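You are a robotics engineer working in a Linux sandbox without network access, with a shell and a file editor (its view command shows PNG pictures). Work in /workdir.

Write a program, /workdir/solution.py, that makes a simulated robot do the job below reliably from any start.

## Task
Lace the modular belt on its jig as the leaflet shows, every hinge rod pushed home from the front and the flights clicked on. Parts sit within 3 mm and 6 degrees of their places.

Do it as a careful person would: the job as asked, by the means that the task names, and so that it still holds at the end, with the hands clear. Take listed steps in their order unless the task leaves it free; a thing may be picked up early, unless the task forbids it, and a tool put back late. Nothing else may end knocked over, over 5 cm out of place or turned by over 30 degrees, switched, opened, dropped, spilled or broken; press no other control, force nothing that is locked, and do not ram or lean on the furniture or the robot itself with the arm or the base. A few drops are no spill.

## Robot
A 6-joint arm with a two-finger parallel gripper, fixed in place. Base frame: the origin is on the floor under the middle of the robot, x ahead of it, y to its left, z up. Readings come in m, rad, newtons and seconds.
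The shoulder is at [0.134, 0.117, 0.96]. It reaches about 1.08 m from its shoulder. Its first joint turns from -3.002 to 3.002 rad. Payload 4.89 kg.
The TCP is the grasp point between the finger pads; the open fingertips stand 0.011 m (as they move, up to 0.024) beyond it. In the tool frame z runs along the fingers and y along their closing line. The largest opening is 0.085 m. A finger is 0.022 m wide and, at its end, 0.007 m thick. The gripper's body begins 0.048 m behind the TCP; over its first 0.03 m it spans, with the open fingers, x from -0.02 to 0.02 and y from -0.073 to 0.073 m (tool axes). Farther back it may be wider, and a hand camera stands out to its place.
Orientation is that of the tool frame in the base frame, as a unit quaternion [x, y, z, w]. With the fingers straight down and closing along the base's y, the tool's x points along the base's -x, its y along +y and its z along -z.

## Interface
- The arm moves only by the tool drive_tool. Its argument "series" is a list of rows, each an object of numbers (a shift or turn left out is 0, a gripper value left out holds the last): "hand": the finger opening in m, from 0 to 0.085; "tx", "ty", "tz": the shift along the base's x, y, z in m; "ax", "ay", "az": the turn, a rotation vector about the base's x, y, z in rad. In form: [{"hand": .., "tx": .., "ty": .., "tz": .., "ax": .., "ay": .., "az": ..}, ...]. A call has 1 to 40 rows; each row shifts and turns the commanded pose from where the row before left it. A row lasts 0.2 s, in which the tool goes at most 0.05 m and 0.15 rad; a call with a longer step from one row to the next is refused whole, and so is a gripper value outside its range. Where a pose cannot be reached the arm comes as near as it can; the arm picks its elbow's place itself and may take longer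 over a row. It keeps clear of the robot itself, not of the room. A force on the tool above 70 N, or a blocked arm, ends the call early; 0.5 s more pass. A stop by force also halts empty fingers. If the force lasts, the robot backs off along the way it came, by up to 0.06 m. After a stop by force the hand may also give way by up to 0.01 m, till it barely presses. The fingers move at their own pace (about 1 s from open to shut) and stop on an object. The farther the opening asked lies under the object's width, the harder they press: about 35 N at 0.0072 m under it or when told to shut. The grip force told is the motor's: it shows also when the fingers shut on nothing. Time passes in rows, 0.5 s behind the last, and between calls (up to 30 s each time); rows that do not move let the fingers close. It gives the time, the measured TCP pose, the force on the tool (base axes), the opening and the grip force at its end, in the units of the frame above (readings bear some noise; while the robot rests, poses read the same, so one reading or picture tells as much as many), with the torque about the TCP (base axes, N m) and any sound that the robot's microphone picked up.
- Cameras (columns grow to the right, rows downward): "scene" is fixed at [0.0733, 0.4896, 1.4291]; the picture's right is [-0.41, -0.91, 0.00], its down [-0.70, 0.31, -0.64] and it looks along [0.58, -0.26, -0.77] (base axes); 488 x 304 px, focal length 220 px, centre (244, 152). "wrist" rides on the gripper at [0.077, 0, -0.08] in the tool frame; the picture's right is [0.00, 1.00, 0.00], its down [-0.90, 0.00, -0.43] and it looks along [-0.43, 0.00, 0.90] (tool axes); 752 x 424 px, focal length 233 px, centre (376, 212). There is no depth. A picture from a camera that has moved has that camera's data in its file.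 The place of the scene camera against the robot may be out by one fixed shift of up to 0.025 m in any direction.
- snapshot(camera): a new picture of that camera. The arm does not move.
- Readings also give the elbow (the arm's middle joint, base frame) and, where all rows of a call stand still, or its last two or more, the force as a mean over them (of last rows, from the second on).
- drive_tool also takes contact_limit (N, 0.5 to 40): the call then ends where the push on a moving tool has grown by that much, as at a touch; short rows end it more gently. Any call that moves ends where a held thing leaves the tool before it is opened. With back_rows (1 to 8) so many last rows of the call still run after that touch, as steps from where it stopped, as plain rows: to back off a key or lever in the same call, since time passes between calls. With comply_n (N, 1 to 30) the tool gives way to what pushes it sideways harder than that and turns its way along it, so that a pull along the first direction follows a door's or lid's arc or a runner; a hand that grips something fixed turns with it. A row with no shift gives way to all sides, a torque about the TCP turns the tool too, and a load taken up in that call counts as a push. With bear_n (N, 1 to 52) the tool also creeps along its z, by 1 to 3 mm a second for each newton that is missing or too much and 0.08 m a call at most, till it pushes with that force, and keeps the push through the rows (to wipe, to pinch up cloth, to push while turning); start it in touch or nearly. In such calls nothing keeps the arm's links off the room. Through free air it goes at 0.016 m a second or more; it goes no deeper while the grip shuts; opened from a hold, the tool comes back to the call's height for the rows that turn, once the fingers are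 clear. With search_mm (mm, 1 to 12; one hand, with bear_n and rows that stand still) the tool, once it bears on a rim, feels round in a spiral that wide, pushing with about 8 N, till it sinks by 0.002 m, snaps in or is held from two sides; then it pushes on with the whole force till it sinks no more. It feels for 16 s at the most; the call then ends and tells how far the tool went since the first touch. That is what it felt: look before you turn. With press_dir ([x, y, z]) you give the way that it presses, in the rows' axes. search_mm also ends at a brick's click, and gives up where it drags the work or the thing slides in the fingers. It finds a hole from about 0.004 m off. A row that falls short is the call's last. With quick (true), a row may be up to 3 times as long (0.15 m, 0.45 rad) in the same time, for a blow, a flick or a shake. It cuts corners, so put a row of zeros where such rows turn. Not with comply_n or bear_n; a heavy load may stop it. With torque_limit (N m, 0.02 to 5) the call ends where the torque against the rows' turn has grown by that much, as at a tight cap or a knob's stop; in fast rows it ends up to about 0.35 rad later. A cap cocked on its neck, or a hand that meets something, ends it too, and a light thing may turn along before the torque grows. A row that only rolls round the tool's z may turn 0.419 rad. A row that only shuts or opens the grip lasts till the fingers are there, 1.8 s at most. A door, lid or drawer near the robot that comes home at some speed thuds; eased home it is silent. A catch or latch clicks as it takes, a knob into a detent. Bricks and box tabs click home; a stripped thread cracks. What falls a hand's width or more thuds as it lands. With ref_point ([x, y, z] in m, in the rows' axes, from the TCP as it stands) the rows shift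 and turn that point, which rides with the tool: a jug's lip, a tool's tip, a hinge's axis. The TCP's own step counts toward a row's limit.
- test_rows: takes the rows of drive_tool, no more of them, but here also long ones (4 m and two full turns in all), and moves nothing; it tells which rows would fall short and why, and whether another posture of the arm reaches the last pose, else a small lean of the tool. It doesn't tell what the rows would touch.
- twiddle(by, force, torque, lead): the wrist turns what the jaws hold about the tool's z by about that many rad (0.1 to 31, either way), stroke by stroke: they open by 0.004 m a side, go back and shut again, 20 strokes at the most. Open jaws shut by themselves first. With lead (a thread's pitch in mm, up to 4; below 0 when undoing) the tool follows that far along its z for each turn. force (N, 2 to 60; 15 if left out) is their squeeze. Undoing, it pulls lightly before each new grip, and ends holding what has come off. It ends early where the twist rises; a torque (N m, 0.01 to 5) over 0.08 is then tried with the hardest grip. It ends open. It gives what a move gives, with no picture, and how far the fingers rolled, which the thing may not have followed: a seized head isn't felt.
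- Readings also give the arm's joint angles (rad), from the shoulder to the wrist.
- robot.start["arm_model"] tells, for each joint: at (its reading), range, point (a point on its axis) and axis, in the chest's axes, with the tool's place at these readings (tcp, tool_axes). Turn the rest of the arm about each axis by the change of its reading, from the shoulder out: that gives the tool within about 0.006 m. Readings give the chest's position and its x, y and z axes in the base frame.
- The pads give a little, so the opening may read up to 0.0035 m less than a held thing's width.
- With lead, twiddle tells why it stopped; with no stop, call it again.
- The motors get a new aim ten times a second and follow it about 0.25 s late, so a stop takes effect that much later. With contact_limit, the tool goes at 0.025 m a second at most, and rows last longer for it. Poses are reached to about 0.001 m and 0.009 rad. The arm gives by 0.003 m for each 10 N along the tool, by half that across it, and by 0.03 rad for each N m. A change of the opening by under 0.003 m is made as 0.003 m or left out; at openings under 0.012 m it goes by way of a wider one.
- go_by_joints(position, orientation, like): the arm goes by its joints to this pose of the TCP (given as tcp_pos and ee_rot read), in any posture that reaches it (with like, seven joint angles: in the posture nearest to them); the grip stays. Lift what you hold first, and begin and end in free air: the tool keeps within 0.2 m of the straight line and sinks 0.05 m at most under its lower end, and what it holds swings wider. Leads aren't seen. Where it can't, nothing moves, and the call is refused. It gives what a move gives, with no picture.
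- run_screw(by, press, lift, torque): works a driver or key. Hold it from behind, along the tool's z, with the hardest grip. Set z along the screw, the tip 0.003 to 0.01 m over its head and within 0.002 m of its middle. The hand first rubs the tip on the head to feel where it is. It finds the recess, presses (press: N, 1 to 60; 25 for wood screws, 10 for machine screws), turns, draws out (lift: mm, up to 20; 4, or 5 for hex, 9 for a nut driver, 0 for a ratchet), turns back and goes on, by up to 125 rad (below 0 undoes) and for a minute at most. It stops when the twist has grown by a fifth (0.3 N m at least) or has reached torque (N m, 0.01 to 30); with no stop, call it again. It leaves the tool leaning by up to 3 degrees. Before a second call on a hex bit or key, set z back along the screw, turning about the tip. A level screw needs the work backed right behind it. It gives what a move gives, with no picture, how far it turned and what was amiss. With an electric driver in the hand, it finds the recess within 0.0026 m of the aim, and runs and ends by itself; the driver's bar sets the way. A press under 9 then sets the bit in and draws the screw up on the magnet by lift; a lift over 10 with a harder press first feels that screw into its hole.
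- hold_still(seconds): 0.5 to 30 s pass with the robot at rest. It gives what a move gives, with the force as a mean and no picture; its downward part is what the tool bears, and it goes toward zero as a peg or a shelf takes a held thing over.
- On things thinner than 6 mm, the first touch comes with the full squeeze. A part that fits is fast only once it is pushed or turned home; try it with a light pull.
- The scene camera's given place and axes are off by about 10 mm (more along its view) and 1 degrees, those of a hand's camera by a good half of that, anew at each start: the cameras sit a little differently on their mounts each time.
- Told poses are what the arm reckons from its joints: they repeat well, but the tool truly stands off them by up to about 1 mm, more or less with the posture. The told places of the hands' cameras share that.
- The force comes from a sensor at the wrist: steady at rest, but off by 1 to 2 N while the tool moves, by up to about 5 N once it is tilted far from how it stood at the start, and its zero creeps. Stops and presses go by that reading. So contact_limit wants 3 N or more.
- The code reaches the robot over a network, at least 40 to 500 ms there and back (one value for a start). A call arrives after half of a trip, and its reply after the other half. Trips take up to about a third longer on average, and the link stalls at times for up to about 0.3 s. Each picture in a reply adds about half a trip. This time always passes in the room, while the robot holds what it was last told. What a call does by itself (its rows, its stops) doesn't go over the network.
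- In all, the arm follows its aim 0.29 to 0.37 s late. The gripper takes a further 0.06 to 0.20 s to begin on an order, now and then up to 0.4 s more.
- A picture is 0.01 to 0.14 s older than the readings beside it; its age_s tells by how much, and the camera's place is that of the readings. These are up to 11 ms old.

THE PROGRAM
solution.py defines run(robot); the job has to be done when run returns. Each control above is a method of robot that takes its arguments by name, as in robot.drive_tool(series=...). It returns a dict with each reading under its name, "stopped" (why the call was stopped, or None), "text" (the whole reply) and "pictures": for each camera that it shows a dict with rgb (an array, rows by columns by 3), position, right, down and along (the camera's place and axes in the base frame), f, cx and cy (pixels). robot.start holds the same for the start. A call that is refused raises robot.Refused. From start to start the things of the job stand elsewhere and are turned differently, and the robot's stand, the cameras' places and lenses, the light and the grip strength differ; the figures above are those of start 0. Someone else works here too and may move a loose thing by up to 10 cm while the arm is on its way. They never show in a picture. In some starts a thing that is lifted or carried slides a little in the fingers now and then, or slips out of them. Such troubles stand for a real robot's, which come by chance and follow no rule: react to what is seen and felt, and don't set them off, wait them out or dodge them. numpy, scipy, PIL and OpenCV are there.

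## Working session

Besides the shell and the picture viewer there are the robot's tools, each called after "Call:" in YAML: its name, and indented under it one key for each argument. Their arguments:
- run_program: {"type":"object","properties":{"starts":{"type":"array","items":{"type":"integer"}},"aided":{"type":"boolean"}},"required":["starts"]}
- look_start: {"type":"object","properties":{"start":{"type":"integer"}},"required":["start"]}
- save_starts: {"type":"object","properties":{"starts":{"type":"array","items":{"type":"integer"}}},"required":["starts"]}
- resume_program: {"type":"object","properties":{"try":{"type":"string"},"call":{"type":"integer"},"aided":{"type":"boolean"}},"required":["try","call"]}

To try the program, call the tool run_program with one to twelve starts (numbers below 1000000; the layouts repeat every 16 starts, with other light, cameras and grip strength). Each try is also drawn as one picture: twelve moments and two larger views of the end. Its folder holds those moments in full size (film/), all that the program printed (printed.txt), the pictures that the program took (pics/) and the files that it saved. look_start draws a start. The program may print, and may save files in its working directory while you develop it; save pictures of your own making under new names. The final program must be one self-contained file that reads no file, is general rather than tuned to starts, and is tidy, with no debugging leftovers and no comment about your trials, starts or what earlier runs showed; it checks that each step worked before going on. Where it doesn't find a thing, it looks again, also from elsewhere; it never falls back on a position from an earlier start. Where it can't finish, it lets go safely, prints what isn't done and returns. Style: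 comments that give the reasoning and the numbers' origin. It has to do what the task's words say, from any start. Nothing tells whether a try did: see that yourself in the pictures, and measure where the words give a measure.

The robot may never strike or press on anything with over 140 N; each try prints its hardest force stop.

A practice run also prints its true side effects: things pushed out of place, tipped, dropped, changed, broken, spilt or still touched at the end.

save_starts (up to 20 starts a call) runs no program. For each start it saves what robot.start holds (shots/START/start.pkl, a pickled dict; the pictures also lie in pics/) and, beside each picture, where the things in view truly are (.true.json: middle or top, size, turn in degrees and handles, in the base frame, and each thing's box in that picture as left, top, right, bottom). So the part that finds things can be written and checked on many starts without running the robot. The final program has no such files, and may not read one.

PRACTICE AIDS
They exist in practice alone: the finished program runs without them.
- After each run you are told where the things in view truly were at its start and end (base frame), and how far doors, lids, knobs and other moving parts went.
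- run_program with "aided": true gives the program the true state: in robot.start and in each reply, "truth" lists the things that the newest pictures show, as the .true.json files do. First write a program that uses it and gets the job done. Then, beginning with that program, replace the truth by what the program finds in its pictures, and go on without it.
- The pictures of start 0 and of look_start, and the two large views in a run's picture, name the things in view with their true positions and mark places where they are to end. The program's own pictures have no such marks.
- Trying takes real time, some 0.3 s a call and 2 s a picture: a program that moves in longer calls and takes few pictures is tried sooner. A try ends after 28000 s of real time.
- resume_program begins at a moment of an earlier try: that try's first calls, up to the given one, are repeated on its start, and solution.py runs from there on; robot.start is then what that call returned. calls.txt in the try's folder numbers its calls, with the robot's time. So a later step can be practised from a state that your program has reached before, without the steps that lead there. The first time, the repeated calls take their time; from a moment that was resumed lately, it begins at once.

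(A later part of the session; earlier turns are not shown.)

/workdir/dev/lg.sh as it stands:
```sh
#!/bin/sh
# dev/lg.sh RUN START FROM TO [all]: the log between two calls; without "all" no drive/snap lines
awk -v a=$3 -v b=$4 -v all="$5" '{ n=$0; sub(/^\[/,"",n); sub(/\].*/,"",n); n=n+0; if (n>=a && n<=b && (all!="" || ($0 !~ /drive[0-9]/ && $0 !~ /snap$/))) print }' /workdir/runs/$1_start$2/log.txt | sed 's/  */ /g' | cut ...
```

View /tmp/a.png

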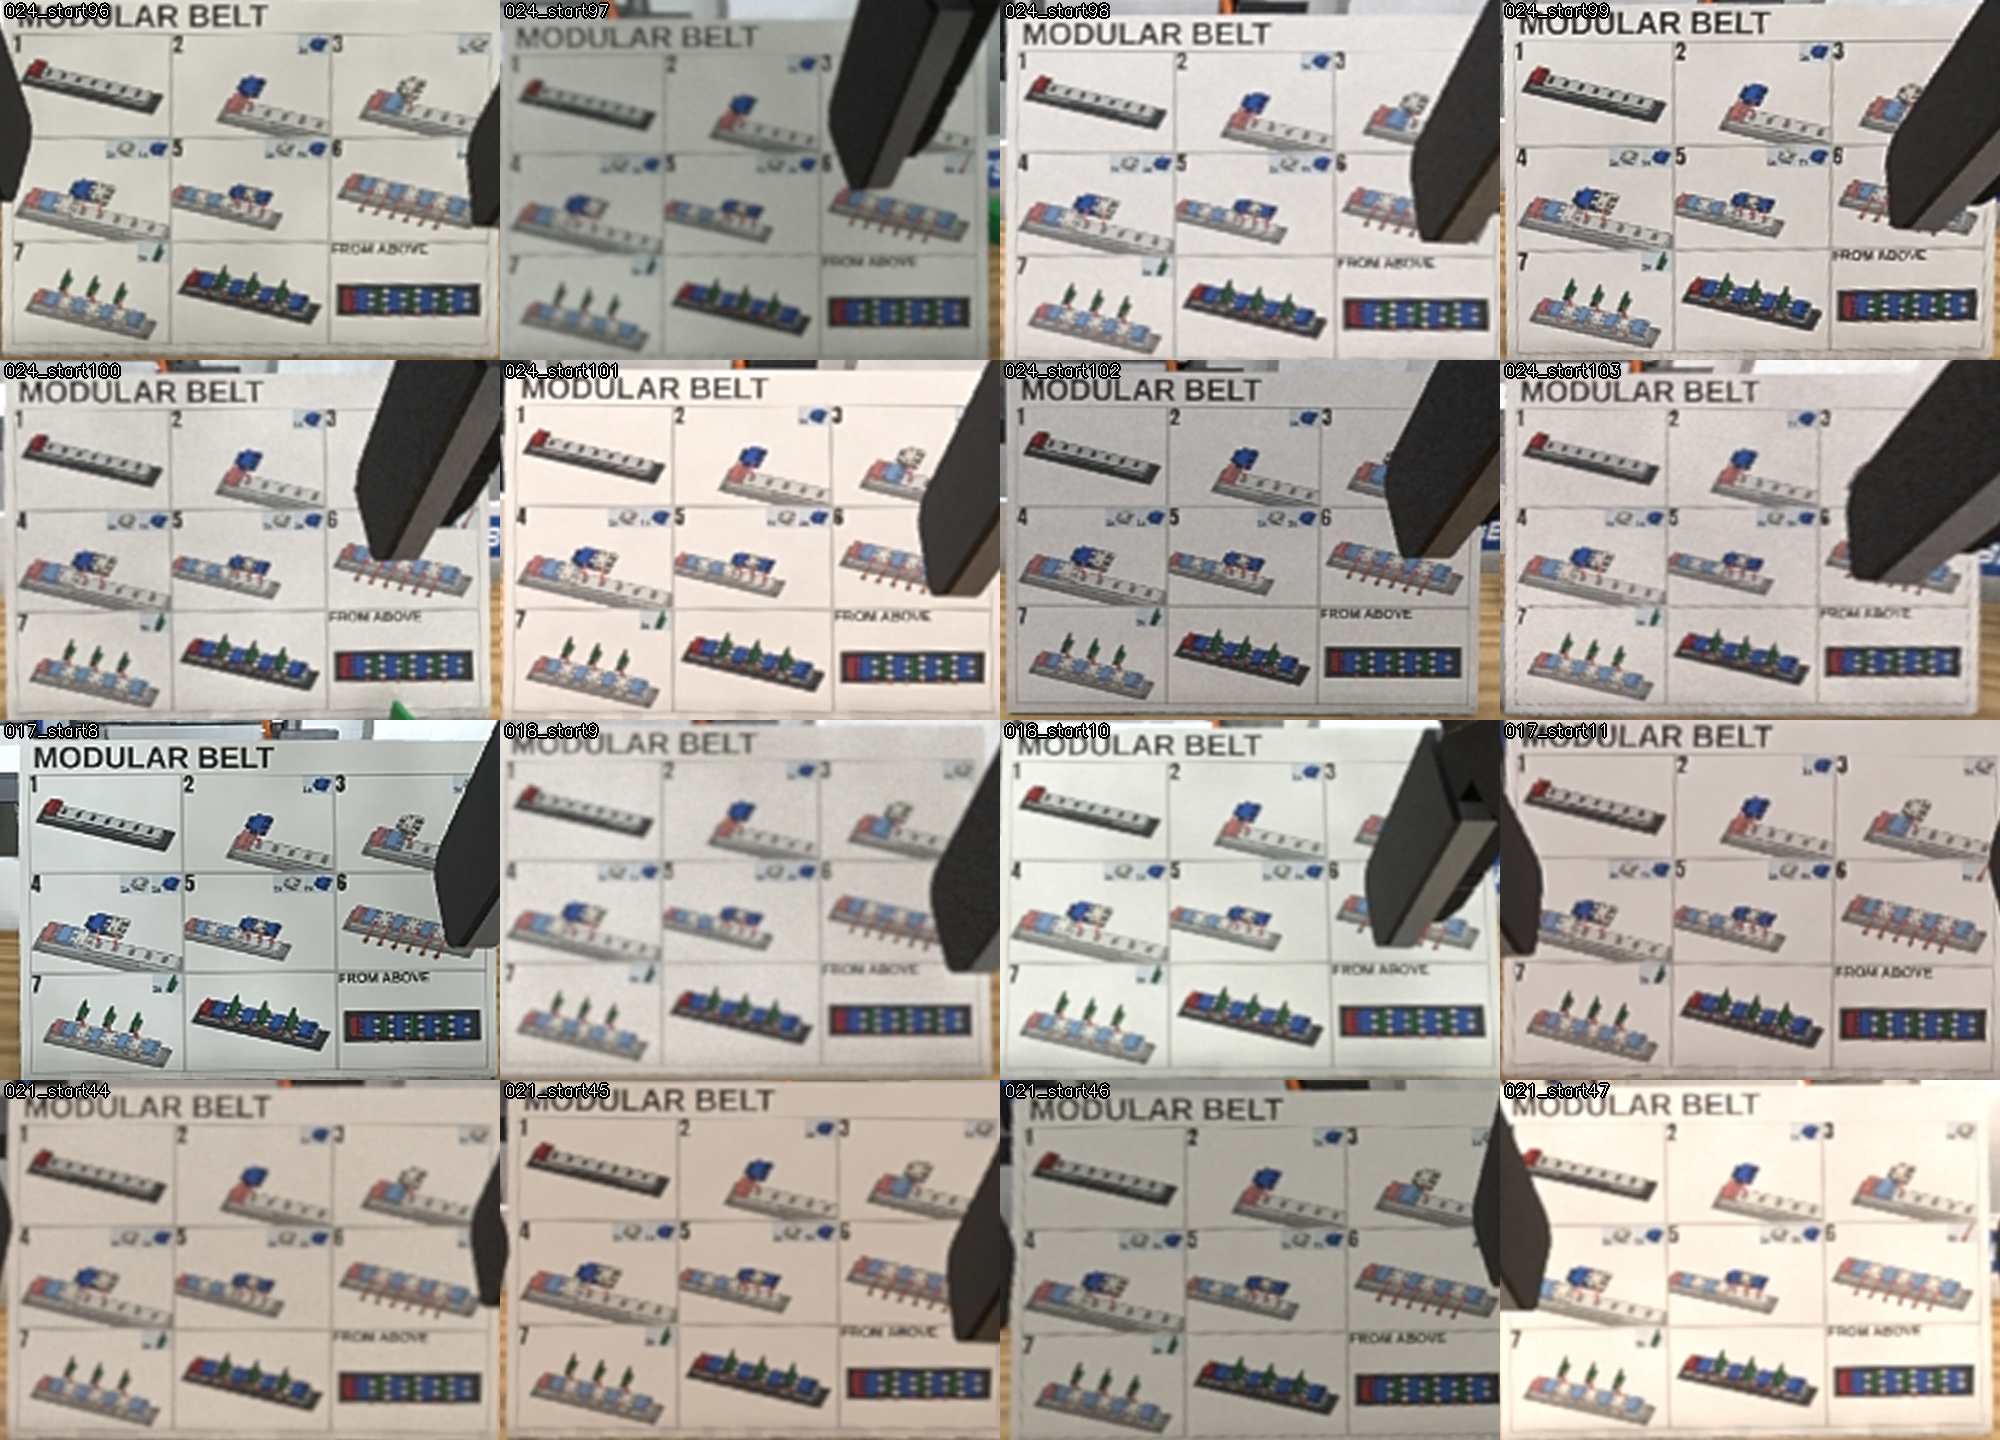

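```bash
cd /workdir; dev/lg.sh 024 100 112 175 all | grep -v 'rod q\|flight q' | cut -c1-260; grep -h '\] *leaflet' runs/024_start100/log.txt; dev/lg.sh 024 101 278 312 all | cut -c1-200
```

```text
[112] drive3 t=253.0 p=[-491.7 11.9 -2.1] F=[ 0.8 -0.4 0.7] w=55.9/30.0 
[113] drive5 t=255.0 p=[-491.3 11.3 41. ] F=[ 0.7 0.1 -0.5] w=55.9/29.8 
[113] > lay_module 5
[114] drive22 t=260.4 p=[79.3 0.8 53.6] F=[-0.8 0.1 -0. ] w=55.9/30.2 
[115] snap
[115] held: steady 240/0.73 [-0.21 0.17 0.8 0.14 0. 0.03] slid 240/0.73 [-0.33 0.18 0.86 0.59 0.02 0.11] 
[116] drive3 t=262.6 p=[79.7 -0.7 40. ] F=[0.1 0.1 0.9] w=55.9/29.6 
[117] drive3 t=264.1 p=[80.5 0.2 39.8] F=[ 0.1 -0.2 0.8] w=55.9/29.8 
[118] drive3 t=265.6 p=[80.2 0.1 39.6] F=[ 0.1 -0. 0.6] w=55.9/29.8 
[119] drive21 {'contact_limit': 6} t=270.7 p=[80.4 0.2 22.7] F=[-0.1 0.2 0.9] w=55.9/30.0 stopped in row 21 
[119] > let_go 0.068
[120] drive3 t=272.5 p=[80.3 0.3 22.8] F=[-0.1 0.4 0.5] w=68.4/0.0 
[121] drive5 t=274.4 p=[79.7 -0.8 65.3] F=[ 0.4 -0.3 -0.1] w=68.4/0.1 
[122] snap
[122] seated 5 [-0.67 0.41 1.84]
[122] > fit_part 6
[122] > pick plain module q=0.88 at [-263.8 324.3 -16.8] yaw -41.3 tilt 0
[123] drive19 t=279.9 p=[-263.2 322. 43.6] F=[1.6 0.1 1.3] w=68.4/0.0 
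[123] > inspect plain module q=0.88 at [-263.8 324.3 -16.8] yaw -41.3 tilt 0
[124] snap
[124] plain module q=0.92 at [-263.9 325.6 -17.7] yaw -41.5 tilt 0 
[124] !! Trouble in pick : there is no room to take a plain module
[124] !! Trouble in fit_part : there is no room to take a plain module
[124] PRINT Looking again: there is no room to take a plain module.
[124] > free_hand
[125] drive5 t=282.4 p=[-263.6 321.7 87. ] F=[ 0.3 -0.1 -0.2] w=68.4/0.1 
[126] drive3 t=284.3 p=[-263.6 321.7 87. ] F=[ 0.4 -0.1 -0.2] w=85.2/0.0 
[126] > restock
[126] > study plain module [-263.9 325.6 -17.7]
[127] drive7 t=286.6 p=[-266. 335.3 86.1] F=[ 1.1 0.1 -0.2] w=85.2/0.0 
[128] snap
[129] drive32 t=294.6 p=[-272. 292.4 80.3] F=[ 0.3 -0.3 0.7] w=85.2/0.1 
[130] snap
[131] drive40 t=304.1 p=[-244. 304.1 80.7] F=[ 0.5 -0.1 0.1] w=85.2/0.0 
[132] drive6 t=306.2 p=[-241.2 305.4 80.6] F=[ 0.1 -0.4 0.6] w=85.2/0.0 
[133] snap
[133] studied: 0.83 plain module q=1.00 at [-263.6 325.3 -16.9] yaw -41.4 tilt 0 
[133] > locate_leaflet
[133] leaflet [ 89.8 260. -24. ] -50.6175841386966
[133] > take_stock
[134] drive29 t=314.5 p=[-240.7 303.5 127.8] F=[ 1. -0. 0.2] w=85.2/0.0 out of reach, approached as far as the arm can: row 2 (row 2: joint 3 at its end (1 is at the shoulder); short by 0.01 m and 0.0 rad) 
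[134] !! Trouble in take_stock : the arm was held up on its way
[134] !! Trouble in restock : the arm was held up on its way
[134] PRINT Looking again: the arm was held up on its way.
[134] > free_hand
[134] > restock
[134] > locate_leaflet
[134] leaflet [ 89.8 260. -24. ] -50.6175841386966
[134] > take_stock
[135] drive28 t=322.9 p=[ 0.1 -28.6 137.6] F=[0.6 0.1 0.4] w=85.2/0.0 
[136] snap
[137] drive11 t=326.7 p=[280.4 -48.3 137.3] F=[ 0.2 0.2 -0.7] w=85.2/0.0 
[138] snap
[139] drive9 t=330.4 p=[250.1 162.1 137.8] F=[ 0.5 -0.6 0.7] w=85.2/0.1 
[140] snap
[140] plain module q=1.00 at [-263.6 325.3 -16.9] yaw -41.4 tilt 0
[140] > study rod [320.7 -94.6 -5.4]
[141] drive14 t=334.9 p=[319.5 -85. 85.9] F=[ 0.6 -0.8 -0.1] w=85.2/0.1 
[142] snap
[143] drive36 t=343.6 p=[ 306.2 -124.2 80.3] F=[ 0.7 -0.8 0.6] w=85.2/0.1 
[144] snap
[145] drive18 t=348.6 p=[330.1 -98.8 85.6] F=[ 0.5 -0.2 0.7] w=85.2/0.1 
[146] snap
[146] > study rod [220.3 -74.9 -5.4]
[147] drive9 t=355.8 p=[229.6 -70.6 85.7] F=[1.8 0.1 0.5] w=85.2/0.1 
[148] snap
[149] drive21 t=361.5 p=[212.5 -69. 85.8] F=[ 0.1 -0.3 0.6] w=85.2/0.0 
[150] snap
[151] drive39 t=370.8 p=[217.7 -84.9 85.4] F=[-0.2 0.4 0.2] w=85.2/0.1 
[152] snap
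[152] > study rod [ 354.2 -101. -5.6]
[153] drive26 t=381.3 p=[359.8 -91.3 86. ] F=[0.4 0.1 0. ] w=85.2/0.0 
[154] snap
[155] drive21 t=386.9 p=[ 343.8 -100.3 86.4] F=[0.3 0.1 0.1] w=85.2/0.1 
[156] snap
[157] drive40 t=396.4 p=[ 359.7 -110.5 86.3] F=[ 0.3 -0.1 0.2] w=85.2/0.2 
[158] drive2 t=397.7 p=[ 359.8 -110.5 85.5] F=[ 0.4 -0.6 0.5] w=85.2/0.0 
[159] snap
[159] > study rod [187. -68.3 -5.5]
[160] drive27 t=408.4 p=[184.8 -59. 85.8] F=[ 1.1 -0.2 -0.1] w=85.2/0.1 
[161] snap
[162] drive36 t=417.0 p=[ 182.6 -100.1 80.8] F=[-0.3 0.3 0.3] w=85.2/0.0 
[163] snap
[164] drive18 t=422.1 p=[196.9 -71. 85.2] F=[ 0.4 -0.2 0.5] w=85.2/0.1 
[165] snap
[165] > study rod [287.3 -87.9 -5.4]
[166] drive12 t=429.6 p=[297.1 -85. 85.7] F=[1. 0.1 0.5] w=85.2/0.1 
[167] snap
[168] drive21 t=435.2 p=[279.6 -81.1 85.8] F=[-0.1 -0.6 0.3] w=85.2/0.0 
[169] snap
[170] drive39 t=444.5 p=[284.7 -96.7 85.9] F=[-0.6 0.1 -0.2] w=85.2/0.0 
[171] snap
[171] > study rod [253.9 -81.4 -5.5]
[172] drive27 t=455.0 p=[258.9 -73.6 86. ] F=[ 0.7 -0.6 0.9] w=85.2/0.0 
[173] snap
[174] drive20 t=460.4 p=[243.2 -81.1 86.1] F=[ 0.4 -0.7 0.7] w=85.2/0.0 
[175] snap
[4]     leaflet [ 86.3 258.  -24. ] -50.84273624497666
[20]     leaflet [ 89.8 260.  -24. ] -50.6175841386966
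[133]     leaflet [ 89.8 260.  -24. ] -50.6175841386966
[134]     leaflet [ 89.8 260.  -24. ] -50.6175841386966
[278] snap
[278] flight q=0.93 at [319.5 180.3 -5.2] yaw -225.2 tilt 1 
[279] drive3 t=577.4 p=[320.1 180.3 44.4] F=[-0.4 -0.2 -0.4] w=72.0/0.1 
[280] drive11 {'contact_limit': 5} t=580.3 p=[320. 179.8 0.4] F=[ 0.1 0.7 -0.1] w=72.0/0.1 
[281] drive3 t=582.3 p=[320. 179.8 0.7] F=[-0.1 0.4 0.4] w=56.0/36.0 
[282] drive5 t=584.0 p=[318.9 180.6 42.9] F=[ 0.1 -0.4 -0.6] w=56.0/36.0 
[282] > click_flight 15
[283] drive14 t=587.5 p=[81.6 0.2 64.1] F=[0.1 0.6 0.2] w=56.0/36.0 
[284] snap
[284] held: steady 220/0.83 [-0.1 -0.12 0.78 -0.03 0.06 0.27] slid 235/0.90 [-0.22 -0. 1.08 0.12 0.7 0.38] 
[285] drive3 t=589.1 p=[80.3 -0.4 48.5] F=[ 0.4 0.2 -0.4] w=56.0/36.0 
[286] drive3 t=590.5 p=[80.9 0.6 47.3] F=[-0.5 -0.5 0.4] w=56.0/36.0 
[287] drive3 t=591.8 p=[79.2 0.3 48.4] F=[-0.5 -0.4 -0.6] w=56.0/36.1 
[288] drive24 {'contact_limit': 35} t=597.0 p=[79.9 0.5 42. ] F=[ 0.1 -0.3 -0.3] w=56.0/35.8 stopped in row 23 
[289] drive4 t=598.5 p=[80.2 0.1 64.9] F=[-0.5 -0.1 -0.9] w=56.0/35.8 
[289] !! Trouble in click_flight : a flight does not click on
[289] !! Trouble in fit_part : a flight does not click on
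[289] PRINT Looking again: a flight does not click on.
[289] > free_hand
[290] drive4 t=600.0 p=[80.2 0.2 84.9] F=[-0.3 0.4 -0.4] w=56.0/36.4 
[290] > put_down
[291] drive32 t=607.2 p=[ 80.8 139.9 47.2] F=[-0.5 0.2 -0.1] w=56.0/35.7 
[292] drive24 {'contact_limit': 4} t=612.8 p=[ 81. 139.7 0.3] F=[-0.9 0.6 2.4] w=56.0/35.8 
[292] > let_go 0.068
[293] drive3 t=614.3 p=[ 81.1 139.7 -0.5] F=[-0.9 -0.2 -0. ] w=67.8/0.1 
[294] drive5 t=616.0 p=[ 81.1 139.7 42. ] F=[-0.2 0.4 -0.6] w=67.8/0.0 
[295] drive3 t=617.8 p=[ 81.1 139.7 42. ] F=[-0.1 0.4 -0.7] w=85.1/0.0 
[295] > restock
[295] > locate_leaflet
[296] drive24 t=623.3 p=[ -0.9 -89.6 220.1] F=[-0.4 -0.1 0.9] w=85.1/0.0 
[297] snap
[297] leaflet [ 52.4 251. -24. ] -39.96706183796874
[297] > take_stock
[298] drive12 t=626.8 p=[ -0.5 -27.4 137.6] F=[-0.6 -0.2 0.1] w=85.1/0.0 
[299] snap
[299] flight q=0.79 at [ 80.6 140.1 -5.6] yaw -224.5 tilt 0
[299] > clear_jig
[299] > check_belt
[300] drive8 t=629.4 p=[-64.7 -5.3 94.7] F=[-0.4 -0.2 -0. ] w=85.1/0.1 
[301] snap
[302] drive6 t=631.5 p=[65.3 -4.6 95.4] F=[-1.1 -0.1 0.2] w=85.1/0.1 
[303] snap
[303] > fit_part 15
[303] > pick flight q=0.79 at [ 80.6 140.1 -5.6] yaw -224.5 tilt 0
[304] drive20 t=636.7 p=[ 80. 140.7 43.4] F=[-0.6 -0.3 0.2] w=85.1/0.0 
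[305] drive3 t=638.4 p=[ 80. 140.7 43.5] F=[-0.6 -0.4 0.4] w=72.0/0.0 
[305] > inspect flight q=0.79 at [ 80.6 140.1 -5.6] yaw -224.5 tilt 0
[306] snap
[306] flight q=0.93 at [ 80.7 139.9 -5.3] yaw -224.7 tilt 1 
[307] drive3 t=639.9 p=[ 80.9 140.1 43.4] F=[-0.8 -0.4 -0.3] w=72.0/0.1 
[308] drive11 {'contact_limit': 5} t=642.9 p=[ 81.1 139.9 0. ] F=[0.1 0.4 0.5] w=72.0/0.0 
[309] drive3 t=644.8 p=[ 80.9 139.8 0.7] F=[-0.8 0.1 0.6] w=56.0/35.9 
[310] drive5 t=646.5 p=[ 80.7 139.9 43.4] F=[-0.3 0.3 -0.6] w=56.0/36.2 
[310] > click_flight 15
[311] drive9 t=649.0 p=[80.6 -0. 63.4] F=[-0.1 0.6 -0.4] w=56.0/36.2 
[312] snap
[312] held: steady 215/0.82 [ 0.01 0.09 0.47 -0.01 -0. -0.13] slid 221/0.84 [ 0.02 0.11 0.45 -0.07 -0.03 -0.18] 
```

```bash
cd /workdir; ls; wc -l src/*.py; cat build.sh
```

```text
__pycache__
build.sh
dev
pics
runs
shots
solution.py
src
start0
  220 src/a_models.py
  506 src/b_vision.py
  246 src/c_arm.py
  325 src/d_cell.py
  351 src/e_hands.py
  218 src/f_job.py
 1866 total
#!/bin/sh
# ./build.sh         final program
# ./build.sh X ...   practice program with dev/hook.py and dev/X.py appended
cd /workdir
cat src/[a-z]_*.py > solution.py
if [ -n "$1" ]; then cat dev/hook.py >> solution.py; for f in "$@"; do [ "$f" = hook ] || cat dev/$f.py >> solution.py; done; fi
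python3 -m py_compile solution.py && wc -l solution.py
```

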